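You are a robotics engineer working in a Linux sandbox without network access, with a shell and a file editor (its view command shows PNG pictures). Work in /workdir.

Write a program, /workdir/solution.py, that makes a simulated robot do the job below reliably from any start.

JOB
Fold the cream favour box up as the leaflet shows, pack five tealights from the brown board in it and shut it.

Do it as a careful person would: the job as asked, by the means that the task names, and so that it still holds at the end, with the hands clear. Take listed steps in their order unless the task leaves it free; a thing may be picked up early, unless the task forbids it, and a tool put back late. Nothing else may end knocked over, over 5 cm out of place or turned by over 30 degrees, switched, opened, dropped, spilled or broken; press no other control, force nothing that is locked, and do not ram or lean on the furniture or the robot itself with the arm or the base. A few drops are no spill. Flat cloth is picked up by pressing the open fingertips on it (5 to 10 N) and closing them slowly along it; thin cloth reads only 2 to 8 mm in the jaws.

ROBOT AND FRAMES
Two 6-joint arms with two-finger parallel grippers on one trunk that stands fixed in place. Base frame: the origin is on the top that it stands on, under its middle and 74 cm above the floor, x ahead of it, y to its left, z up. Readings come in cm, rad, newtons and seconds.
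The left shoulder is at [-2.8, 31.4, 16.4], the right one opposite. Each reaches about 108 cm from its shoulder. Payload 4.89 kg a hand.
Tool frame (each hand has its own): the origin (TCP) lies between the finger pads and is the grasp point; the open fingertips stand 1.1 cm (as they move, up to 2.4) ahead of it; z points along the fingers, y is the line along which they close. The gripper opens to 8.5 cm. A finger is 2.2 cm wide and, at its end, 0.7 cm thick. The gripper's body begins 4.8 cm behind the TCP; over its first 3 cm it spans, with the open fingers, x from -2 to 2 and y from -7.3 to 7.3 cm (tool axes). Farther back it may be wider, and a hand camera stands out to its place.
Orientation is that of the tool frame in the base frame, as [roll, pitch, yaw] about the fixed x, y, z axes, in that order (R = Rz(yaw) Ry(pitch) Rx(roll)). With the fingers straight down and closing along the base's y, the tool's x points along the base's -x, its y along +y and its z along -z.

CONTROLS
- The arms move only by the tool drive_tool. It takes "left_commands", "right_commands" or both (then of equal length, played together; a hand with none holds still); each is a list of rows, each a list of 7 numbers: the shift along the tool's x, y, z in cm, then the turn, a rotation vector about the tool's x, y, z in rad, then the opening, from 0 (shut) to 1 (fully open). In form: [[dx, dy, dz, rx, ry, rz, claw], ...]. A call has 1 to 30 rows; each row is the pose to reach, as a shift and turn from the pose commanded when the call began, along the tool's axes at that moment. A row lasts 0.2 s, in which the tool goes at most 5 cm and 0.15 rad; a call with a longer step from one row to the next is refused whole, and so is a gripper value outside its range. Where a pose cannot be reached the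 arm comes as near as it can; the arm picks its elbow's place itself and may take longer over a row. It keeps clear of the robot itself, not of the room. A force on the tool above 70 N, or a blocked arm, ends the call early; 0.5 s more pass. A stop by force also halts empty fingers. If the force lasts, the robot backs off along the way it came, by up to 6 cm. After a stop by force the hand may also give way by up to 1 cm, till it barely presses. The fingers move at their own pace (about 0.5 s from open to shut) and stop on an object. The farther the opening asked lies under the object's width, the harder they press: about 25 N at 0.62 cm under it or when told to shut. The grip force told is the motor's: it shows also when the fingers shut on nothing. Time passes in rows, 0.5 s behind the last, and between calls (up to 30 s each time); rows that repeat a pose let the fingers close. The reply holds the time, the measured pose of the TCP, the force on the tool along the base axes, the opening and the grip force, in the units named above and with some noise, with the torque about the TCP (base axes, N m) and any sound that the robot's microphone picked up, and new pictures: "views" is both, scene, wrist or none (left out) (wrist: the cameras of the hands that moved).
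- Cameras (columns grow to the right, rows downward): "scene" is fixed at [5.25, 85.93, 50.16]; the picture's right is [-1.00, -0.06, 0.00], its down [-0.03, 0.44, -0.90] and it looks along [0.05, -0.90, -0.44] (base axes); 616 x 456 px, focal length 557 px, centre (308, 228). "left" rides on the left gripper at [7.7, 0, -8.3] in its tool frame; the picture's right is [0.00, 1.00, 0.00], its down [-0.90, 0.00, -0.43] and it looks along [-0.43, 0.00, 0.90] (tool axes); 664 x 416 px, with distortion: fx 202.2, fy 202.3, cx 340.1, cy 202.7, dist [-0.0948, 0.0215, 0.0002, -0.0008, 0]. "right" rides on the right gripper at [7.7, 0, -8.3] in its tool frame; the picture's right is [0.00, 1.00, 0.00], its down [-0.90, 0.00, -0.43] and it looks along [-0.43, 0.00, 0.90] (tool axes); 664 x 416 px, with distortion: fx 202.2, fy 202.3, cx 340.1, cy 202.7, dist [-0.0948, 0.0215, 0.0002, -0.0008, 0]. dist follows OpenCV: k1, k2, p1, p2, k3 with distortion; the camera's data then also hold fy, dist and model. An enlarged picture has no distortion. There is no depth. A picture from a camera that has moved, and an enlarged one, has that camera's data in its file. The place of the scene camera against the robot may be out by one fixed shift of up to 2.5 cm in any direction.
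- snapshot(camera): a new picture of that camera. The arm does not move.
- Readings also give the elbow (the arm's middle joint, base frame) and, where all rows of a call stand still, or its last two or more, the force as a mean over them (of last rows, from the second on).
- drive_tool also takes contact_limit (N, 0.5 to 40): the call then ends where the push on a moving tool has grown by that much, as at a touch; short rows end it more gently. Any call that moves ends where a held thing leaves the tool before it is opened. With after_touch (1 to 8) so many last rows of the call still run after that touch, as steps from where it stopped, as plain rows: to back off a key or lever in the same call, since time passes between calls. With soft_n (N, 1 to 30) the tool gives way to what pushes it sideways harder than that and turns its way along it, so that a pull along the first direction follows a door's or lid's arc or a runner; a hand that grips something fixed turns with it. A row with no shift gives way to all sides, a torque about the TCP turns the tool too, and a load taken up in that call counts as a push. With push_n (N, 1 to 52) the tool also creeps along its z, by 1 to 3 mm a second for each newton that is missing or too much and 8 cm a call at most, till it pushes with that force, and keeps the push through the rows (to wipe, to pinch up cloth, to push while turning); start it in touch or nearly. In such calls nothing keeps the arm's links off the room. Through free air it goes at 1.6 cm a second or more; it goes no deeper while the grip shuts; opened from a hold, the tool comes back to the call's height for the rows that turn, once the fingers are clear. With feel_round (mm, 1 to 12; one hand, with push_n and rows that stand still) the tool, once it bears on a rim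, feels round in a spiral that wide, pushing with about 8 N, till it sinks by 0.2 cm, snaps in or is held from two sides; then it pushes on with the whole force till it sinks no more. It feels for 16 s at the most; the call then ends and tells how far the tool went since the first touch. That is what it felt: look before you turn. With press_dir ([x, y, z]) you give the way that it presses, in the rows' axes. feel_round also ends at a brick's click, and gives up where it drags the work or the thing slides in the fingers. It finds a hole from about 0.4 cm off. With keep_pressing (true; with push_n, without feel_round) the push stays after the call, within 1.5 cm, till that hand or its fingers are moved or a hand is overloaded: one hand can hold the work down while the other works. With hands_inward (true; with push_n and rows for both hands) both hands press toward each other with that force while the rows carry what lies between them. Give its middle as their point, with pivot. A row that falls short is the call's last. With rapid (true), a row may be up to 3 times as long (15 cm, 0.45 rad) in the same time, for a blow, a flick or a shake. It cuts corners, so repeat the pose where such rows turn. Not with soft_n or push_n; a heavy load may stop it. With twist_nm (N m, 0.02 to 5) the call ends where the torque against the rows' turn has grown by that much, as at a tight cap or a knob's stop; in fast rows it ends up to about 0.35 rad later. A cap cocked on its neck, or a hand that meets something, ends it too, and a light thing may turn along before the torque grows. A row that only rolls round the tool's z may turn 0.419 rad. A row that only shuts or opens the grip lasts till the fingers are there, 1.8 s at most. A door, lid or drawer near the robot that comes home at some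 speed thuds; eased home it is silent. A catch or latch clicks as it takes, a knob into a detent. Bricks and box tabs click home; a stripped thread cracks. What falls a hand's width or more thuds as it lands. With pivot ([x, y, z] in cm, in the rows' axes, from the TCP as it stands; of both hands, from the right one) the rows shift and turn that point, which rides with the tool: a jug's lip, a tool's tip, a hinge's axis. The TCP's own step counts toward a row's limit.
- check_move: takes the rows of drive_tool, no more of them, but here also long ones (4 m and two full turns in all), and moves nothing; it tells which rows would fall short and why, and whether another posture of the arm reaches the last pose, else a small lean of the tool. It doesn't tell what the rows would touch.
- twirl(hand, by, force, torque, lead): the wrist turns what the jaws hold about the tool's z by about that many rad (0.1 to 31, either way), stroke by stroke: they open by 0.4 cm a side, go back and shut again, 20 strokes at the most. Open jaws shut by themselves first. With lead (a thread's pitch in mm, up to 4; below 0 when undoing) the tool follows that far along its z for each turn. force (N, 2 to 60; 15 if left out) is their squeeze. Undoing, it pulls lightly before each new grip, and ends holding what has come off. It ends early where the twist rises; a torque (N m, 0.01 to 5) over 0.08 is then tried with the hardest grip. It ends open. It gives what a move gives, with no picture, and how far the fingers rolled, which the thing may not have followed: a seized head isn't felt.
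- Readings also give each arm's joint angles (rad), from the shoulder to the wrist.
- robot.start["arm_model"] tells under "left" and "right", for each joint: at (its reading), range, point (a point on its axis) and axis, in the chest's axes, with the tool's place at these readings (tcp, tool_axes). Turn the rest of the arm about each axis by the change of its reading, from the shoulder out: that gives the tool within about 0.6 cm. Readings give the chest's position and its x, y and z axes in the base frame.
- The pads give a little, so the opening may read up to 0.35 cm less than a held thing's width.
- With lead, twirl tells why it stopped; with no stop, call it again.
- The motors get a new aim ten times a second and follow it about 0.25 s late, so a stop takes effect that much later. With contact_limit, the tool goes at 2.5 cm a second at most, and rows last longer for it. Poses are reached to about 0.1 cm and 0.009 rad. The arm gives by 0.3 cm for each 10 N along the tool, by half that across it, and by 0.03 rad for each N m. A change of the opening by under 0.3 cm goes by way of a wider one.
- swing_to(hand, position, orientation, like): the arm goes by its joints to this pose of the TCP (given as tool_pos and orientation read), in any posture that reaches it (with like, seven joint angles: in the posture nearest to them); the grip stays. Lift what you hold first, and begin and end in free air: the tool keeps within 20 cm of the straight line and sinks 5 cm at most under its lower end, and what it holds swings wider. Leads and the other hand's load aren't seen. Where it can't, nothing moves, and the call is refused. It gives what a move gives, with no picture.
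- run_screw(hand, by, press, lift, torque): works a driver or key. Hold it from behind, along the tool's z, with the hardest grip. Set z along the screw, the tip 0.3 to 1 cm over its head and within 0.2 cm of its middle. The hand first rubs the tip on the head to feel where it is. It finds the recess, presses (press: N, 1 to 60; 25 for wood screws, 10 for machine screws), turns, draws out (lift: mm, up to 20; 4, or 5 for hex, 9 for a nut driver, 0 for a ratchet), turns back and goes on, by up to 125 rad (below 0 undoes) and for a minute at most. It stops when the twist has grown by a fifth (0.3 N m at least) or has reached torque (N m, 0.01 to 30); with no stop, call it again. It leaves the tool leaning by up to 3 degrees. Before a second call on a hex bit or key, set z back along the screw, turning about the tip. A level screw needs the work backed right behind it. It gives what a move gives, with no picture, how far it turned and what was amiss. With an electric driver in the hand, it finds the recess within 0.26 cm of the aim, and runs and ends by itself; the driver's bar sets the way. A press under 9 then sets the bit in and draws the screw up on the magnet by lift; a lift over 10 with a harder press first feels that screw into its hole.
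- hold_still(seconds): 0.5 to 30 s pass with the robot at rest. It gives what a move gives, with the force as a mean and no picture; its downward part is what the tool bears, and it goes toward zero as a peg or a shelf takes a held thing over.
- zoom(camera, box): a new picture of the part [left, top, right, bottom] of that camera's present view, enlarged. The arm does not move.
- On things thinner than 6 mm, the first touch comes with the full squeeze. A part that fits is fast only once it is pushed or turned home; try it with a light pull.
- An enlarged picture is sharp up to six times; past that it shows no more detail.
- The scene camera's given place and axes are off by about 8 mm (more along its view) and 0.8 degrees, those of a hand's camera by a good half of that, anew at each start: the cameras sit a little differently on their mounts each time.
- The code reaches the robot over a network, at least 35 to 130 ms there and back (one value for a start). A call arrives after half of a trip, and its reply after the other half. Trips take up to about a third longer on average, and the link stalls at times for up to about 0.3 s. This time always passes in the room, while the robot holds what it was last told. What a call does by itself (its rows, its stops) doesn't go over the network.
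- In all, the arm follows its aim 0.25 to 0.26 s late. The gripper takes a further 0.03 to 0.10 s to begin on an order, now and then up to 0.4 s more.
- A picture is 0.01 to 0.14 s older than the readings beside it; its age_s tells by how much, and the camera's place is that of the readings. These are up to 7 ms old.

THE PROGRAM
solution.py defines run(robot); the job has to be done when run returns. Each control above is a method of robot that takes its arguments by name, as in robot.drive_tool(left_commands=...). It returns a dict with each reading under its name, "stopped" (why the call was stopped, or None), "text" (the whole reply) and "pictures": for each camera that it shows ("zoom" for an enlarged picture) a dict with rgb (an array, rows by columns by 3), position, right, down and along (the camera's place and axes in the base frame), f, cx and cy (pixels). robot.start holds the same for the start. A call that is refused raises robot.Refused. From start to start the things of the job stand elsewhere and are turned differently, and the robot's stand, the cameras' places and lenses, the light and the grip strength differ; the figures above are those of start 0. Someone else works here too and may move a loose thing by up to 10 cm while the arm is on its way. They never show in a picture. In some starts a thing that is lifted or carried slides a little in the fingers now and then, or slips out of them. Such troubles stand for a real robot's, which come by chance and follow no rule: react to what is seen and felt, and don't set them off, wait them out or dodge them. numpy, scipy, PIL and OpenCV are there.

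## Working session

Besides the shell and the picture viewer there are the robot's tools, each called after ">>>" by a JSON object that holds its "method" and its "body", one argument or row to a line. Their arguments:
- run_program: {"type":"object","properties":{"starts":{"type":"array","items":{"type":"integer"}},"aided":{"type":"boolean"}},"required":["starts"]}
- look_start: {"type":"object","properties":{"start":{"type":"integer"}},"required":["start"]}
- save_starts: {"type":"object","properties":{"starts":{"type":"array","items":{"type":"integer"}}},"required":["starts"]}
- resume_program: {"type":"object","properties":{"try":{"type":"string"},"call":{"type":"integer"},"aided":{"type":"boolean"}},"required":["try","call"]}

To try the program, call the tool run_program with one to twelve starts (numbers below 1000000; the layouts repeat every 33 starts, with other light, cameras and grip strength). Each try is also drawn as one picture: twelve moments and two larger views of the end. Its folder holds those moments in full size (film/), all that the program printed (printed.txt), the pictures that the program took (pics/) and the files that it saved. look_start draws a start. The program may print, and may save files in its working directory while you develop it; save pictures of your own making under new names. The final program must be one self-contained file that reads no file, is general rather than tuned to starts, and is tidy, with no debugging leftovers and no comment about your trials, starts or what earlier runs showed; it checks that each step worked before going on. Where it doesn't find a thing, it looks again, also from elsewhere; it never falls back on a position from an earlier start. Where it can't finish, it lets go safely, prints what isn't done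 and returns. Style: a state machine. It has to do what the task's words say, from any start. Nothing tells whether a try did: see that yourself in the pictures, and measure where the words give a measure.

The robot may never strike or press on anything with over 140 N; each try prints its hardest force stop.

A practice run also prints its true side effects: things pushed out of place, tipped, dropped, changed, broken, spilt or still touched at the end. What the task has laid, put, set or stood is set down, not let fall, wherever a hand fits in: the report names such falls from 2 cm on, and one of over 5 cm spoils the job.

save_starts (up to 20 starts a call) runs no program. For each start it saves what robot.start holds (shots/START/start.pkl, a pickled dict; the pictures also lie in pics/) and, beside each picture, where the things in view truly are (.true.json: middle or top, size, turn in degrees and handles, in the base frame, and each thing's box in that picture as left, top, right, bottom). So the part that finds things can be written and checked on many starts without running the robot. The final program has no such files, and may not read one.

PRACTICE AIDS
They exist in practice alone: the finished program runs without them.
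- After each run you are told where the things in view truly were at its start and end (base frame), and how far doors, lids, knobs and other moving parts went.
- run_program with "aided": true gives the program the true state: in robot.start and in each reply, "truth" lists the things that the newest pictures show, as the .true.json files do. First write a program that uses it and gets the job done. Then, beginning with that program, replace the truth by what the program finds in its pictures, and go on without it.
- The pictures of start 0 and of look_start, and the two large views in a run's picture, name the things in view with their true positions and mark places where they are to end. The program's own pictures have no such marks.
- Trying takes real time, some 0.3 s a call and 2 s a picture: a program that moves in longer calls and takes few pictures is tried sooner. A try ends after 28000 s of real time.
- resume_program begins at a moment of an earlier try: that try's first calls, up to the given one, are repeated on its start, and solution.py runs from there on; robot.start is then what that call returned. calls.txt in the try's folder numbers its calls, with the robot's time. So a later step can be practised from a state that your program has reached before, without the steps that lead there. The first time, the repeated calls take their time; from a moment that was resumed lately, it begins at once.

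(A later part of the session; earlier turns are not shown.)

```bash
cd /workdir; ls -la . src tools tmp | head -150; wc -l src/*.py
```

```text
.:
total 152
drwxr-xr-x 10 agent agent  4096 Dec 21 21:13 .
drwxr-xr-x 22 root  root   4096 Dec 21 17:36 ..
drwxr-xr-x  2 agent agent  4096 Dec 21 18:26 __pycache__
-rw-r--r--  1 agent agent   683 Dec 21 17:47 e1.py
-rw-r--r--  1 agent agent   656 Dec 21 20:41 e10.py
-rw-r--r--  1 agent agent  1668 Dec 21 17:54 e2.py
-rw-r--r--  1 agent agent  1925 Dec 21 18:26 e3.py
-rw-r--r--  1 agent agent  1595 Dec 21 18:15 e4.py
-rw-r--r--  1 agent agent  1818 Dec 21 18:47 e5.py
-rw-r--r--  1 agent agent  2007 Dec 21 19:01 e6.py
-rw-r--r--  1 agent agent   501 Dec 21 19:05 e7.py
-rw-r--r--  1 agent agent   187 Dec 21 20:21 e8.py
-rw-r--r--  1 agent agent  1957 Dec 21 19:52 e9.py
-rw-r--r--  1 agent agent  2323 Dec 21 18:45 kin0.py
-rw-r--r--  1 agent agent  4047 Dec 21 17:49 lib0.py
-rw-r--r--  1 agent agent 11237 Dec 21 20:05 lib1.py
-rw-r--r--  1 agent agent  2472 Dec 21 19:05 ops1.py
-rw-r--r--  1 agent agent  6500 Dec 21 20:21 ops2.py
drwxr-xr-x  2 agent agent  4096 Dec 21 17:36 pics
-rw-r--r--  1 agent agent  8336 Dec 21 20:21 plan1.py
drwxr-xr-x 32 agent agent  4096 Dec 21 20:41 runs
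drwxr-xr-x 75 agent agent  4096 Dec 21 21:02 shots
-rw-r--r--  1 agent agent 26729 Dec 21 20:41 solution.py
drwxr-xr-x  2 agent agent  4096 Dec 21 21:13 src
drwxr-xr-x  3 agent agent  4096 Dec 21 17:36 start0
drwxr-xr-x  2 agent agent  4096 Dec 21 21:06 tmp
drwxr-xr-x  2 agent agent  4096 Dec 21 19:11 tools

src:
total 52
drwxr-xr-x  2 agent agent  4096 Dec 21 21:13 .
drwxr-xr-x 10 agent agent  4096 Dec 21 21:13 ..
-rw-r--r--  1 agent agent 13459 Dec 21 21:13 a_geom.py
-rw-r--r--  1 agent agent  8478 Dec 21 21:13 b_rig.py
-rw-r--r--  1 agent agent  9090 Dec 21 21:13 d_plan.py
-rw-r--r--  1 agent agent  1581 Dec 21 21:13 z_dev.py

tmp:
total 5232
drwxr-xr-x  2 agent agent    4096 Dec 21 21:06 .
drwxr-xr-x 10 agent agent    4096 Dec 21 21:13 ..
-rw-r--r--  1 agent agent    1955 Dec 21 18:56 cal.py
-rw-r--r--  1 agent agent    9936 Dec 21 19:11 layouts.pkl
-rw-r--r--  1 agent agent       0 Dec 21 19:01 log.txt
-rw-r--r--  1 agent agent 1786348 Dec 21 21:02 m1.png
-rw-r--r--  1 agent agent 3474281 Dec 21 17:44 m2.png
-rw-r--r--  1 agent agent    1300 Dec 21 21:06 pack.py
-rw-r--r--  1 agent agent     750 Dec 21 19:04 park.py
-rw-r--r--  1 agent agent     452 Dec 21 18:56 pole.py
-rw-r--r--  1 agent agent     445 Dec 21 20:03 s1.txt
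-rw-r--r--  1 agent agent     469 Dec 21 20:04 s2.txt
-rw-r--r--  1 agent agent     932 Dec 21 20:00 seq.py
-rw-r--r--  1 agent agent     532 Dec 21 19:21 st2.py
-rw-r--r--  1 agent agent    4580 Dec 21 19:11 study.py
-rw-r--r--  1 agent agent     524 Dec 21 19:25 t1.py
-rw-r--r--  1 agent agent     793 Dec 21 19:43 t2.py
-rw-r--r--  1 agent agent     931 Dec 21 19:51 t3.py
-rw-r--r--  1 agent agent    1558 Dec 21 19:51 t4.py
-rw-r--r--  1 agent agent     592 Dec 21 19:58 t5.py
-rw-r--r--  1 agent agent     821 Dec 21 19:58 t6.py
-rw-r--r--  1 agent agent     807 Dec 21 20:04 t7.py

tools:
total 32
drwxr-xr-x  2 agent agent 4096 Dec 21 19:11 .
drwxr-xr-x 10 agent agent 4096 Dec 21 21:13 ..
-rw-r--r--  1 agent agent  476 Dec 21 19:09 crop.py
-rw-r--r--  1 agent agent  915 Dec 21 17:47 geo.py
-rw-r--r--  1 agent agent  919 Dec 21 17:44 lay.py
-rw-r--r--  1 agent agent 1088 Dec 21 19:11 layouts.py
-rw-r--r--  1 agent agent  782 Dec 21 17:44 mont.py
-rw-r--r--  1 agent agent 2020 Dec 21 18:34 top.py
  327 src/a_geom.py
  176 src/b_rig.py
  166 src/d_plan.py
   21 src/z_dev.py
  690 total
```

```bash
cd /workdir; cat src/a_geom.py
```

```text
"""Fold the favour box as its leaflet shows, pack five tealights in it and shut it.

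Lengths are in cm and angles in degrees, except joint angles. For every fold one hand presses the
card down while the other bends a panel well past its final angle, since creases spring back.
"""
import re
from collections import namedtuple

import cv2
import numpy as np
from scipy import ndimage, optimize
from scipy.spatial.transform import Rotation

X, Y, Z = np.eye(3)
Pose = namedtuple('Pose', 'p R w')  # TCP position, tool axes, opening


class Trouble(Exception):
    """A step cannot go on as planned."""


# ---------------------------------------------------------------- geometry

def norm(v):
    return np.linalg.norm(v, axis=-1)


def unit(v):
    v = np.asarray(v, float)
    return v / np.maximum(norm(v), 1e-9)[..., None]


def sind(a):
    return np.sin(np.radians(a))


def cosd(a):
    return np.cos(np.radians(a))


def rot(axis, angle):
    return Rotation.from_rotvec(unit(axis) * np.radians(angle)).as_matrix()


def rot_z(angle):
    c, s = cosd(angle), sind(angle)
    o = 0 * c
    return np.stack([np.stack(row, -1) for row in ((c, -s, o), (s, c, o), (o, o, o + 1))], -2)


def turn_between(a, b):
    return Rotation.from_matrix(a.T @ b).as_rotvec()


def frame(z, y):
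    """Tool axes with the fingers along z, closing as nearly along y as they can."""
    z = unit(z)
    y = unit(y - z * (y * z).sum(-1, keepdims=True))
    return np.stack([np.cross(y, z), y, z], -1)


def apply(R, p):
    return (R @ np.asarray(p, float)[..., None])[..., 0]


def vec(*parts):
    return np.stack(np.broadcast_arrays(*parts), -1).astype(float)


def chain(a, b, n):
    return [a + (b - a) * t for t in np.linspace(0, 1, n)]


def rect(x0, x1, y0, y1):
    return [(x0, y0), (x1, y0), (x1, y1), (x0, y1)]


def to_world(place, points):
    """Points (n, 3) of a thing that stands at place = (x, y, yaw), or at each of many places."""
    place = np.asarray(place, float)
    return points @ np.swapaxes(rot_z(place[..., 2]), -1, -2) + (place * [1, 1, 0])[..., None, :]


def to_local(place, points):
    place = np.asarray(place, float)
    return (points - (place * [1, 1, 0])[..., None, :]) @ rot_z(place[..., 2])


def pose_at(place, pose):
    place = np.asarray(place, float)
    turn = rot_z(place[..., 2])
    return Pose(apply(turn, pose.p) + place * [1, 1, 0], turn @ pose.R, pose.w)


def shifted(pose, step):
    return pose._replace(p=pose.p + step)


def gaps(a, ra, b, rb):
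    """Smallest distance between two sets of spheres."""
    a, b = a.astype('f'), b.astype('f')
    d = a @ np.swapaxes(-2 * b, -1, -2)
    d += (a * a).sum(-1)[..., :, None]
    d += (b * b).sum(-1)[..., None, :]
    np.sqrt(np.abs(d, out=d), out=d)
    d -= np.add.outer(ra + np.zeros(a.shape[-2]), rb + np.zeros(b.shape[-2])).astype('f')
    return d.reshape(*d.shape[:-2], -1).min(-1)


def least(*values):
    return np.minimum.reduce(np.broadcast_arrays(*values))


def search(score, low, high, enough, rng, first=1200, rounds=14):
    """Evolutionary search in a box. score(candidates, floor) may skip what falls under floor."""
    low, high = np.array(low, float), np.array(high, float)
    new = rng.uniform(low, high, (first, len(low)))
    best, values = new[:0], np.zeros(0)
    for i in range(rounds):
        values = np.r_[values, score(new, values[-1] if i else -15)]
        order = np.argsort(-values)[:40]
        best, values = np.r_[best, new][order], values[order]
        if values[0] > enough:
            break
        steps = rng.normal(size=(400, len(low))) * (rng.random((400, len(low))) < .4)
        new = np.clip(best[rng.integers(0, 40, 400)] + steps * (high - low) * .15 * .85 ** i, low, high)
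    return values[0], best[0]


# ---------------------------------------------------------------- the robot's shape
# The left arm (side -1) mirrors the right one (side 1). An arm is a string of spheres:
# foot, shoulder, upper arm, elbow, forearm, wrist, gripper, camera and fingers.

FOOT = np.array([6, -42, 16.4])
JOINT_LOW = np.array([-2.91, -1.6, .09, -1.1, -2.91, -3.])
JOINT_HIGH = np.array([2.91, 1.9, 2.81, 4.71, 2.91, 3.])
RADII = np.repeat([10.4, 8.3, 5.5, 8.2, 7, 5.2, 4.6, 6.4, 4.6, 4.4, 3.8, 4.6, 4.1, 2.7, 1.2, 2, 1.2],
                  [4, 4, 7, 5, 3, 1, 3, 4, 2, 2, 1, 2, 3, 1, 1, 4, 4])
UPPER, ELBOW, WRIST, HAND, TIPS = 8, 17, 29, 36, 47
MAST = np.array(chain(vec(0, 0, 10), vec(-17, 0, 80), 24) + chain(vec(-10, 0, 10), vec(6, 0, 10), 7)
                + [vec(0, 0, 4), vec(-17, 0, 82)])
MAST_RADII = np.repeat([3.2, 2.7, 4.8, 10], [24, 7, 1, 1])
TIP_CORNERS = np.array([[x, y, 0] for x in (1.1, -1.1) for y in (.65, -.65)])
STIFFNESS = 30  # N per cm


def tip_length(width):
    """How far the fingertips stand ahead of the TCP at this opening."""
    return 2.4 - 5.715 * (.995 - np.sqrt(1 - ((np.asarray(width) / 2 - .577) / 5.715) ** 2))


def tip_at(point, R, width):
    return Pose(point - tip_length(width) * R[..., 2], R, width)


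def inverse(side, pose):
    """Joint angles for a pose, and whether they are usable."""
    mirror = np.array([1, side, 1.])
    z, x = pose.R[..., 2] * mirror, pose.R[..., 0] * mirror
    centre = pose.p * mirror - 24.2 * z - FOOT
    radius = norm(centre[..., :2])
    q1 = np.arctan2(centre[..., 1], centre[..., 0]) - np.arcsin(np.minimum(13.4 / radius, 1))
    out = vec(np.cos(q1), np.sin(q1), 0)
    across = np.cross(Z, out)
    q5 = np.arccos(np.clip((z * across).sum(-1), -1, 1))
    link = unit(np.cross(z, across))
    pitch = np.arctan2(-link[..., 2], (link * out).sum(-1))
    wrist = centre - 10 * link
    u, h = (wrist * out).sum(-1), wrist[..., 2]
    bend = (u * u + h * h - 42.5 ** 2 - 39.2 ** 2) / (2 * 42.5 * 39.2)
    q3 = np.arccos(np.clip(bend, -1, 1))
    q2 = np.arctan2(u, h) - np.arctan2(39.2 * np.sin(q3), 42.5 + 39.2 * np.cos(q3))
    q4 = (q2 + q3 - pitch + 1.335) % (2 * np.pi) - 1.335
    q6 = np.arctan2((np.cross(-link, x) * z).sum(-1), (-link * x).sum(-1))
    q = vec(q1, q2, q3, q4, q5, q6)
    return q, (radius > 14) & (abs(bend) < .97) & joints_usable(q)


def joints_usable(q, slack=0.):
    return (q > JOINT_LOW - slack).all(-1) & (q < JOINT_HIGH + slack).all(-1) & (np.sin(q[..., 4]) > .3 - slack)


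def forward(side, q, width=0.):
    """The tool's pose and the arm's spheres at these joint angles."""
    q1, q2, q3, q4, q5, q6 = (q[..., i, None] for i in range(6))
    out = np.cos(q1) * X + np.sin(q1) * Y
    n = np.cross(Z, out)
    upper = np.sin(q2) * out + np.cos(q2) * Z
    fore = np.sin(q2 + q3) * out + np.cos(q2 + q3) * Z
    pitch = q2 + q3 - q4
    link = np.cos(pitch) * out - np.sin(pitch) * Z
    z = n * np.cos(q5) - (np.sin(pitch) * out + np.cos(pitch) * Z) * np.sin(q5)
    x = -link * np.cos(q6) - np.cross(z, link) * np.sin(q6)
    y = np.cross(z, x)
    foot = FOOT + 0 * out
    shoulder, elbow = foot + 13.8 * n, foot + .7 * n + 42.5 * upper
    wrist1 = elbow + 39.2 * fore
    wrist2 = wrist1 + 12.7 * n
    wrist3 = wrist2 + 10 * link
    tcp = wrist3 + 24.2 * z
    w = np.asarray(width, float)[..., None]
    tip = tcp + tip_length(w) * z
    spheres = (chain(foot - 10 * Z, foot + 2 * Z, 4) + chain(shoulder - 10 * n, shoulder + 2 * n, 4)
               + chain(shoulder + 4 * upper, shoulder + 40 * upper, 9) + chain(elbow + 2 * n, elbow + 14 * n, 3)
               + chain(elbow + fore, elbow + 36 * fore, 9) + chain(wrist1 - 2 * n, wrist1 + 12 * n, 4)
               + chain(wrist2 + 3 * link, wrist2 + 11 * link, 3) + chain(wrist3 - 2 * z, wrist3 + 15.5 * z, 5)
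               + [tcp + 8.2 * x - 9.4 * z, tcp + 5.5 * x - 12 * z]
               + [tip + s * (w / 2 + 1.1) * y - 5.2 * z for s in (1, -1)]
               + [tcp + s * (w / 4 + 3.2) * y - 7.2 * z for s in (1, -1)]
               + [tip + s * (w / 2 + .3) * y - h * z for s in (1, -1) for h in (1.2, 3)])
    mirror = np.array([1, side, 1.])
    x, z = x * mirror, z * mirror
    return Pose(tcp * mirror, np.stack([x, np.cross(z, x), z], -1), width), np.stack(spheres, -2) * mirror


def arm_gap(a, b):
    return np.minimum(gaps(a[..., ELBOW:, :], RADII[ELBOW:], b, RADII),
                      gaps(a[..., :ELBOW, :], RADII[:ELBOW], b[..., ELBOW:, :], RADII[ELBOW:]))


# ---------------------------------------------------------------- the box's shape
# Box frame: origin in the middle of the base, y toward the lid. A state maps panels to fold angles.

CARD = .3
Panel = namedtuple('Panel', 'parent hinge out length outline')
PANELS = {
    'base': Panel(None, 0 * X, X, 0, rect(-8.66, 8.66, -6.69, 6.66)),
    'front wall': Panel('base', -6.69 * Y, -Y, 5.29, rect(-8.66, 8.66, -11.98, -6.69)),
    'wall top': Panel('front wall', -11.98 * Y, -Y, .68, rect(-8.66, 8.66, -12.66, -11.98)),
    'inner wall': Panel('wall top', -12.66 * Y, -Y, 5.24, rect(-8.3, 8.3, -17.9, -12.66)),
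    'back wall': Panel('base', 6.66 * Y, Y, 5.28, rect(-8.66, 8.66, 6.66, 11.94)),
    'lid': Panel('back wall', 11.94 * Y, Y, 12.46, rect(-8.18, 8.18, 11.94, 24.25)),
    'flap': Panel('lid', 24.25 * Y, Y, 4.45, [(-8.1, 24.25), (8.1, 24.25), (7, 28.7), (-7, 28.7)]),
}
for sx, hand in ((-1, 'left'), (1, 'right')):
    PANELS[hand + ' side'] = Panel('base', sx * 8.66 * X, sx * X, 5.26, rect(sx * 8.66, sx * 13.92, -6.31, 6.31))
    PANELS[hand + ' wing'] = Panel('lid', sx * 8.18 * X, sx * X, 4., [
        (sx * x, y) for x, y in ((8.18, 12.5), (10.6, 14.5), (12.2, 18), (12.2, 22.5), (8.18, 23.8))])
    for sy, end in ((-1, 'front'), (1, 'back')):
        PANELS[f'{hand} {end} ear'] = Panel(hand + ' side', sy * 6.31 * Y, sy * Y, 5.9, [
            (sx * x, sy * y) for x, y in ((9, 6.31), (13.7, 6.31), (13.7, 10.7), (12.2, 12.2), (9, 12.2))])


def folded(name, points, state):
    """Where points of a panel of the flat blank come to lie."""
    points = np.array(points, float)
    while name != 'base':
        panel = PANELS[name]
        if state.get(name):
            hinge = panel.hinge + CARD / 2 * Z
            points = hinge + (points - hinge) @ rot(np.cross(panel.out, Z), state[name]).T
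        name = panel.parent
    return points


def along(outline, step):
    corners = np.array(outline, float)
    return np.concatenate([np.linspace(a, b, int(norm(b - a) / step) + 1, endpoint=False)
                           for a, b in zip(corners, np.roll(corners, -1, 0))])


def thinned(points):
    return points[np.unique(np.round(points / 1.5), axis=0, return_index=True)[1]]


def box_points(state):
    return thinned(np.concatenate([folded(name, vec(*along(panel.outline, 2.2).T, CARD / 2), state)
                                   for name, panel in PANELS.items()]))


def raised(points):
    return np.r_[points[points[:, 2] > 1.5], [-50 * Z]]


# ---------------------------------------------------------------- the room

BOARD = np.array([8.5, 12, .9])  # half width, half length, thickness
LEAFLET = np.array([21, 9.65, 26.5])  # half width, half depth, height
LIGHT_RADIUS, LIGHT_HEIGHT = 2.1, 2.


class Room:
    """Where things were last seen, and how much room that leaves."""

    def __init__(self):
        self.box = self.board = self.leaflet = None  # places (x, y, yaw)
        self.state = {}
        self.lights = np.zeros((0, 3))  # middles of the tealights outside the box
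        self.table_edge = None

    def leaflet_gap(self, points, radii):
        if self.leaflet is None:
            return (points[..., 2] - radii - LEAFLET[2]).min(-1)
        x, y, z = np.moveaxis(to_local(self.leaflet, points), -1, 0)
        slope = .551 * z - .834 * (y + LEAFLET[1]) - .5
        return (np.maximum.reduce([abs(x) - LEAFLET[0], abs(y) - LEAFLET[1], z - LEAFLET[2], slope]) - radii).min(-1)

    def arm_gap(self, spheres):
        """Room round an arm. It stays over the table; only an elbow on the box's side may overhang."""
        def part(first, last=None):
            return spheres[..., first:last, :], RADII[first:last]
        x, y, z = np.moveaxis(part(UPPER)[0], -1, 0)
        r = RADII[UPPER:]
        y = abs(y) if self.board is None else y * np.sign(self.board[1])
        gap = least(gaps(*part(32), *part(0, 14)), gaps(*part(WRIST, 31), *part(0, 4)) + 2,
                    gaps(*part(UPPER), MAST, MAST_RADII), (z - r)[..., :TIPS - UPPER].min(-1),
                    (least(60 - x, 34 + x, 61 - y, 78 + y) - r).min(-1), self.leaflet_gap(*part(WRIST)))
        return gap

    def light_gap(self, spheres, lights=None):
        lights = self.lights if lights is None else lights
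        return gaps(spheres[..., HAND:, :], RADII[HAND:], np.r_[lights, [-50 * Z]], 1.5)

    def box_gap(self, places, points):
        """Room round the box's points at each of these places. Flat card slides under the robot."""
        world, z = to_world(places, points), points[:, 2]
        beside = abs(to_local(self.board, world))[..., :2] - BOARD[:2]
        beside = norm(np.maximum(beside, 0)) + np.minimum(beside.max(-1), 0)
        feet = norm(np.abs(world[..., :2] * [0, 1]) + world[..., :2] * [1, 0] - [FOOT[0], -FOOT[1]])
        high = z > 6.5
        return least(self.leaflet_gap(world, 0), np.maximum(beside, z - 3).min(-1),
                     (norm(world[..., :2]) - 5 + 20 * (z < .8)).min(-1), (feet - 10.8 + 11 * (z < 2)).min(-1),
                     gaps(world[:, high], 0, MAST, MAST_RADII) if high.any() else 9,
                     gaps(world, 0, np.r_[self.lights, [-50 * Z]], LIGHT_RADIUS),
                     self.table_edge - 8 - places[:, 0], places[:, 0] - 3)
```

```bash
cd /workdir; cat src/b_rig.py src/d_plan.py src/z_dev.py
```

```text
# ---------------------------------------------------------------- moving

class Arm:
    def __init__(self, name, reply):
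        self.name, self.side = name, 1 if name == 'right' else -1
        self.holding = False
        self.read(reply)
        self.aim = self.pose

    def read(self, reply):
        def get(key):
            return np.array(reply[f'{self.name}_{key}'], float)
        axes = Rotation.from_euler('xyz', get('orientation')).as_matrix()
        self.pose = Pose(get('tool_pos'), axes, float(np.clip(get('gripper_width'), 0, 8.5)))
        self.force = get('ft_force')
        self.q = np.delete(get('joint angles'), 2)

    def spheres(self):
        return forward(self.side, self.q, self.pose.w)[1]


class Rig:
    """Both arms, moved along checked paths."""

    def __init__(self, robot, room):
        self.robot, self.room = robot, room
        self.arms = [Arm('left', robot.start), Arm('right', robot.start)]
        self.rng = np.random.default_rng(0)
        self.lost_hold = False

    def other(self, arm):
        return self.arms[arm is self.arms[0]]

    def call(self, name, **arguments):
        try:
            reply = getattr(self.robot, name)(**arguments)
        except self.robot.Refused as why:
            raise Trouble(f'{name} was refused: {why}')
        DEV.called(name, reply)  #DEV
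        for arm in self.arms:
            if arm.name + '_tool_pos' in reply:
                arm.read(reply)
        return reply

    def play(self, paths, step=4., turn=.14, wait=0, **options):
        """Move the arms through poses. A hand that holds the card down keeps pressing meanwhile.
        Returns whether a contact limit ended the move."""
        count = len(next(iter(paths.values())))
        paths = {**{arm: [arm.aim] * count for arm in self.arms if arm.holding}, **paths}
        rows = {arm: [arm.aim] for arm in paths}
        for i in range(count):
            legs = {arm: (rows[arm][-1], path[i], turn_between(rows[arm][-1].R, path[i].R))
                    for arm, path in paths.items()}
            n = int(max(max(norm(b.p - a.p) / step, norm(r) / turn) for a, b, r in legs.values()) + .999) or 1
            for arm, (a, b, r) in legs.items():
                rows[arm] += [Pose(a.p + (b.p - a.p) * t, a.R @ Rotation.from_rotvec(r * t).as_matrix(), b.w)
                              for t in np.arange(1, n + 1) / n]
        rows = {arm: poses[1:] + poses[-1:] * wait for arm, poses in rows.items()}
        while any(rows.values()):
            n = min(next((i for i, pose in enumerate(poses[:30]) if norm(turn_between(arm.aim.R, pose.R)) > 2.6),
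                         min(30, len(poses))) for arm, poses in rows.items())
            commands = {arm.name + '_commands': [
                [*map(float, arm.aim.R.T @ (p - arm.aim.p)), *map(float, turn_between(arm.aim.R, R)), float(w / 8.5)]
                for p, R, w in poses[:n]] for arm, poses in rows.items()}
            reply = self.call('drive_tool', views='none', **commands, **options)
            stopped = reply['stopped'] or ('out of reach' in reply['text'] and 'a pose was out of reach')
            if not stopped:
                for arm in rows:
                    arm.aim, rows[arm] = rows[arm][n - 1], rows[arm][n:]
                continue
            DEV.log('   stop:', stopped[:110], '|', DEV.extra(reply))  #DEV
            for arm in rows:
                if not arm.holding:
                    arm.aim = arm.pose._replace(w=arm.aim.w)
            if 'left the tool' in stopped:
                self.lost_hold = True
                done = int(re.search(r'row (\d+)', stopped)[1]) - 1
                return self.play({arm: poses[done:] for arm, poses in rows.items()}, 4.9, .149, **options)
            if 'contact_limit' in options and reply['stopped'] and 'blocked' not in stopped:
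                return True
            for arm in rows:
                arm.aim = arm.pose._replace(w=arm.aim.w)
            raise Trouble(stopped)
        return False

    def spheres_at(self, arm, poses):
        """The arm's spheres at these poses, and the room round each."""
        poses = Pose(*map(np.array, zip(*poses)))
        q, usable = inverse(arm.side, poses)
        spheres = forward(arm.side, q, poses.w)[1]
        return spheres, np.where(usable, self.room.arm_gap(spheres), -20)

    def route(self, arm, goal, width, margin):
        """Joint angles along a free way to goal, by two random trees; None if there is none."""
        start, others = arm.q, self.other(arm).spheres()
        box = np.zeros((1, 3)) if self.room.box is None else to_world(self.room.box, box_points(self.room.state))

        def line(a, b):
            return np.linspace(a, b, int(abs(a - b).max() / .04) + 2)

        def clearance(q):
            spheres = forward(arm.side, q, width + 0 * q[:, 0])[1]
            hand, radii = spheres[:, WRIST:], RADII[WRIST:]
            return least(self.room.arm_gap(spheres), arm_gap(spheres, others), (hand[..., 2] - radii).min(-1) - 6,
                         gaps(hand, radii, raised(box), 0))

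        def free(q):
            need = least(margin, ends[0] - .3 + 4 * abs(q - start).max(1), ends[1] - .3 + 4 * abs(q - goal).max(1))
            return (clearance(q) > need) & joints_usable(q, .04)

        def nearest(tree, q):
            return min(tree, key=lambda branch: abs(branch[-1] - q).sum())

        ends = clearance(np.array([start, goal]))
        trees, way = [[[start]], [[goal]]], [start, goal]
        if not free(line(start, goal)).all():
            for i in range(600):
                growing, facing = trees[i % 2], trees[1 - i % 2]
                q = growing[self.rng.integers(len(growing))][-1] + self.rng.normal(size=6) * [.4, .3, .3, .3, .2, .4]
                branch = nearest(growing, q)
                leg = line(branch[-1], q)
                reached = np.cumprod(free(leg)).sum()
                if reached < 3:
                    continue
                growing.append(branch + [leg[reached - 1]])
                meeting = nearest(facing, leg[reached - 1])
                if free(line(leg[reached - 1], meeting[-1])).all():
                    way = (growing[-1] + meeting[::-1])[::-1 if i % 2 else 1]
                    break
            else:
                return None
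        legs, i = [], 0
        while i < len(way) - 1:
            j = next((j for j in range(len(way) - 1, i + 1, -1) if free(line(way[i], way[j])).all()), i + 1)
            legs.append(line(way[i], way[j]))
            i = j
        return np.concatenate(legs)

    def travel(self, arm, goal, may_park=True):
        """Bring a hand through free air to a pose."""
        q, usable = inverse(arm.side, goal)
        if not usable:
            raise Trouble('a pose is out of reach')
        for margin in (3, 1.5):
            way = self.route(arm, q, max(goal.w, arm.pose.w), margin)
            if way is not None:
                break
        else:
            if not may_park or self.other(arm).holding:
                raise Trouble(f'no free way for the {arm.name} arm')
            self.park(self.other(arm), forward(arm.side, np.linspace(arm.q, q, 8), np.zeros(8))[1])
            return self.travel(arm, goal, False)
        p, R, _ = forward(arm.side, way)[0]
        rows = [0]
        for i in range(1, len(way) - 1):
            if norm(p[i + 1] - p[rows[-1]]) > 4.8 or norm(turn_between(R[rows[-1]], R[i + 1])) > .148:
                rows.append(i)
        self.play({arm: [Pose(p[i], R[i], goal.w) for i in rows[1:]] + [goal]}, 4.9, .149)

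    def park(self, arm, others):
        """Take an arm up out of the way of these spheres of the other arm."""
        q = np.array([[q1, -.12, bend, bend - .12, np.pi / 2, np.clip(arm.q[5], -1.5, 1.5)]
                      for q1 in (1.3, .9, .5, 0) for bend in (1.2, .7)])
        poses, spheres = forward(arm.side, q, np.zeros(len(q)))
        value = [min(arm_gap(others, s).min(), self.room.arm_gap(s) + 4, arm_gap(self.other(arm).spheres(), s) + 4, 9)
                 - .3 * abs(joints - arm.q).max() for s, joints in zip(spheres, q)]
        best = int(np.argmax(value))
        self.travel(arm, Pose(poses.p[best], poses.R[best], 0.), False)

    def make_way(self, arm, poses):
        """Park the other arm if it stands near these poses."""
        spheres, idle = self.spheres_at(arm, poses)[0], self.other(arm)
        if arm_gap(spheres, idle.spheres()).min() < 5:
            self.park(idle, spheres)


# ---------------------------------------------------------------- planning the folds
# A Mark says where the working fingertip's leading corner is to be, in the box frame.

Mark = namedtuple('Mark', 'point state width normal roll', defaults=(0., None, 0.))
HOVER = 9


def hovering(mark):
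    return mark._replace(point=np.r_[mark.point[:2], max(HOVER, mark.point[2] + 3)])


class Fold:
    """A two-handed fold. A stance is a vector of what is left free: where along the edge the finger
    works, its lean outward and sideways, its roll; where the other hand presses, its lean and roll."""

    def __init__(self, out, marks, along=(0, 0), hold=(-6.5, 6.5, -4.5, 4.5), lean=(-10, -2),
                 rolls=(90, 270), offset=5., on_wall=False):
        self.out, self.across = out, np.cross(Z, out)
        self.marks, self.rolls, self.offset, self.on_wall = marks, np.array(rolls, float), offset, on_wall
        self.bounds = np.array([along, lean, (-25, 25), (0, len(rolls) - .001), hold[:2], hold[2:],
                                (-.6, .6), (-.6, -.2 if on_wall else .6), (-180, 180)], float).T
        shapes = [box_points(mark.state) for mark in marks]
        self.start, self.swept = shapes[0], thinned(np.concatenate(shapes))
        self.shapes = [raised(shape) for shape in shapes]

    def work(self, stance, mark):
        """The working hand's pose. As it rolls for a pinch, it also comes upright."""
        tilt = np.tan(np.radians(stance[..., 1:3])) * [1 - mark.roll / 90, 1]
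        roll = self.rolls[stance[..., 3].astype(int)] + mark.roll * np.sign(stance[..., 3] - 2)
        R = frame(-Z - tilt @ [self.out, self.across], rot_z(roll) @ self.out)
        corners = TIP_CORNERS @ np.swapaxes(R, -1, -2)
        if mark.normal is None:
            lead = np.take_along_axis(corners, (corners @ (self.out + Z)).argmin(-1)[..., None, None], -2)[..., 0, :]
            lead = lead - mark.width / 2 * R[..., 1] * np.sign(R[..., 1] @ self.out)[..., None]
        else:
            reach = (corners @ mark.normal).max(-1) + np.maximum(0, -2 * R[..., 2] @ mark.normal)
            lead = reach[..., None] * mark.normal
        return tip_at(mark.point - lead + stance[..., :1] * abs(self.across), R, mark.width)

    def hold(self, stance, height=0.):
        """The pressing hand's pose: on flat card, or on the outer edge of the front wall's top."""
        R = frame(-vec(stance[..., 6], stance[..., 7], 1), rot_z(stance[..., 8]) @ Y)
        corners = TIP_CORNERS @ np.swapaxes(R, -1, -2)
        y, z = stance[..., 5], CARD - corners[..., 2].min(-1)
        if self.on_wall:
            y, z = y - corners[..., 1].max(-1), 5.6 - corners[..., 2].min(-1) / 2
        return tip_at(vec(stance[..., 4], y, z + height), R, 0.)

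    def clearance(self, room, side, places, stances, floor):
        """The smallest gap that each stance leaves, less a little for leaning."""
        def arm(arm_side, rows, pose, shape, last):
            q, usable = inverse(arm_side, pose_at(places[rows], pose))
            spheres = forward(arm_side, q, pose.w + 0 * q[:, 0])[1]
            card = gaps(to_local(places[rows], spheres[:, HAND:last]), RADII[HAND:last], shape, 0)
            gap = least(room.arm_gap(spheres), room.light_gap(spheres), card + (1.2 if last is None else 2))
            return spheres, np.where(usable, gap, -20)

        lean = norm(stances[:, 6:8])
        cost = .15 * lean ** 2 + 1e-4 * stances[:, 2] ** 2
        line = (self.marks[0].point + stances[:, :1] * abs(self.across)) @ self.across
        rows = np.arange(len(places))
        holder, gap = arm(-side, rows, self.hold(stances), raised(self.swept), TIPS if self.on_wall else None)
        gap = least(gap, 2.5, 9 - 10 * lean, 2 + self.offset - abs(stances[:, 4:6] @ self.across[:2] - line))
        for mark, shape in zip(self.marks, self.shapes):
            rows = rows[gap[rows] - cost[rows] > floor]
            if len(rows):
                worker, free = arm(side, rows, self.work(stances[rows], mark), shape, TIPS)
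                gap[rows] = least(gap[rows], free, arm_gap(worker, holder[rows]))
        return gap - cost

    def plan(self, room, rng, shift_box):
        """The best (clearance, box place, stance, working side), with the box where it is or moved."""
        span = np.array([14, 16, 50.]) * shift_box
        here = room.box[None]
        now, swept = min(.5, room.box_gap(here, self.start)[0]), room.box_gap(here, self.swept)[0] + 1.5

        def score(side, trials, floor):
            places, stances = trials[:, :3], trials[:, 3:]
            if not shift_box:
                return np.minimum(swept, self.clearance(room, side, places, stances, floor))
            gap, cost = room.box_gap(places, self.swept) + 1, .02 * norm((places - here) * [1, 1, .25])
            rows = gap - cost > floor
            if rows.any():
                on_way = [room.box_gap(here + (places[rows] - here) * t, self.start) - now + 2.2 for t in (.33, .67)]
                gap[rows] = least(gap[rows], *on_way, self.clearance(room, side, places[rows], stances[rows], floor))
            return gap - cost

        found = []
        for side in (1, -1) if room.box[1] > 0 else (-1, 1):
            value, best = search(lambda trials, floor: score(side, trials, floor),
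                                 np.r_[room.box - span, self.bounds[0]], np.r_[room.box + span, self.bounds[1]],
                                 2.3, rng, *((3000, 22) if shift_box else (1200, 12)))
            found.append((value, best[:3], best[3:], side))
            if value > 2.2:
                break
        return max(found, key=lambda result: result[0])


class Edge:
    """Marks for a finger that works at the free edge of a panel. Under upright the edge rests against
    the finger's side, past upright the fingertip bears on the panel's outer face."""

    def __init__(self, name, state):
        self.name, self.state, self.panel = name, state, PANELS[name]

    def bent(self, angle, wall):
        if self.name == 'inner wall':
            return {**self.state, 'front wall': wall, 'wall top': angle * .55, 'inner wall': angle * .45}
        if self.name == 'lid':
            return {**self.state, 'back wall': wall, 'lid': angle}
        state = {**self.state, self.name: angle}
        if self.name.endswith('side') and angle > 135:
            state.update({ear: 2 * (135 - angle) for ear in PANELS if PANELS[ear].parent == self.name})
        return state

    def __call__(self, angle, wall=0., overlap=1.1, push=0.):
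        state, panel = self.bent(angle, wall), self.panel
        past = angle + wall > 90
        point = folded(self.name, panel.hinge + (panel.length - overlap * past) * panel.out, state)
        if not past:
            point[2] = max(point[2] - overlap, .1 if angle and overlap > .5 else -.1)
        return Mark(point - push * panel.out, state)


def flap_fold(name, state, top):
    edge, now = Edge(name, state), state.get(name, 0)
    marks = [edge(now, push=-1), edge(60), edge(110), edge(top), hovering(edge(now, push=-1)), hovering(edge(75, push=-1))]
    along = (19.3, 21.3) if name.endswith('wing') else (-5, 5)
    hold = (-6.5, 6.5, -4.5, 4.5) if name.endswith('side') else (-6, 6, 13.5, 22)
    return Fold(edge.panel.out, marks, along, hold)


def ear_mark(name, state, angle, back=0.):
    state = {**state, name: angle}
    point = 11.9 * PANELS[PANELS[name].parent].out + 10.7 * PANELS[name].out - back * Z
    outside, inside = folded(name, [point, point + Z], state)
    return Mark(outside, state, normal=inside - outside)


def ear_fold(name, state, top):
    first, last = ear_mark(name, state, state.get(name, 0), 1.5), ear_mark(name, state, 72, 1)
    marks = [first] + [ear_mark(name, state, angle) for angle in (10, 55, 100, top)] + [hovering(first), hovering(last)]
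    hold = (-6.5, 6.5, -4.5, 10) if 'front' in name else (-6.5, 6.5, -10, 4.5)
    return Fold(PANELS[PANELS[name].parent].out, marks, hold=hold, lean=(-20, 20), rolls=(0, 90, 180, 270), offset=30)


def pinch_mark(state, y, z, width):
    """The inner finger's pad at (y, z), the outer one beyond the front wall."""
    return Mark(vec(0, y + .65, z), {**state, 'front wall': 90, 'wall top': 90, 'inner wall': 45}, width, roll=90)


def front_fold(state):
    edge = Edge('inner wall', state)
    first = edge(state.get('wall top', 0) + state.get('inner wall', 0), state.get('front wall', 0), push=-1)
    marks = [first, edge(70), edge(70, 40), edge(70, 86), edge(90, 86)._replace(roll=45), pinch_mark(state, -2.6, 5.9, 6),
             pinch_mark(state, -5.8, 1.8, 1), hovering(first), hovering(pinch_mark(state, -5, 0, 3))]
    return Fold(-Y, marks, (-2, 2), (-6.5, 6.5, 1.5, 5), (-8, -1), (90, 270, 90, 270), 6)


def lid_fold(state):
    edge = Edge('lid', state)
    first = edge(state.get('lid', 0), state.get('back wall', 0), push=-1)
    marks = [first, edge(60), edge(60, 35), edge(60, 70), edge(80, 80), edge(90, 90), hovering(first), hovering(edge(90, 90))]
    return Fold(Y, marks, (-5.5, 5.5), (-7.5, 7.5, -6.3, -6.3), offset=11, on_wall=True)


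import pickle, time
np.set_printoptions(precision=2, suppress=True, linewidth=200)
class Dev:
    def __init__(s): s.f=open('log.txt','a'); s.n=0; s.truth={}; s.seen={}; s.tl=[]; s.t=0; s.k=0; s.last={}
    def log(s,*a): print(*a,file=s.f,flush=True)
    def extra(s,r):
        keys=('head pan','stops so far','time','left_','right_','chest','left joints','right joints','stopped in row')
        return ' | '.join(l for l in r['text'].split('\n') if not l.startswith(keys))[:200]
    def called(s,name,r):
        s.n+=1; s.t=r.get('time',s.t); s.text=r['text']
        if name=='drive_tool' and not r['stopped'] and s.extra(r): s.log('   note:',s.extra(r))
        if r.get('truth') is not None and r.get('pictures'):
            s.seen={t['name'].replace('cream favour ','').replace('box ','').replace('lid wing','wing').replace('lid flap','flap').replace('tuck flap','flap'):t for t in r['truth']}; s.truth.update(s.seen)
            s.tl=[t for t in r['truth'] if t['name']=='tealight']
    def ang(s): return {k:t['now'] for k,t in s.seen.items() if 'now' in t}
    def place(s,n): t=s.truth[n]; return np.array([*t['centre'][:2],t['yaw']],float)
    def changes(s):
        a=s.ang(); c={k:v for k,v in a.items() if abs(v-s.last.get(k,0))>1.5}; s.last.update(c); return ' '.join(f'{k}={v}' for k,v in c.items())
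    def keep(s,tag,reply,rig,**more):
        s.k+=1; pickle.dump(dict(tag=tag,pictures=reply['pictures'],truth=s.truth,seen=list(s.seen),tl=s.tl,q=[a.q for a in rig.arms],poses=[tuple(a.pose) for a in rig.arms],**more),open(f'v{s.k:03d}.pkl','wb'))
DEV=Dev()
```

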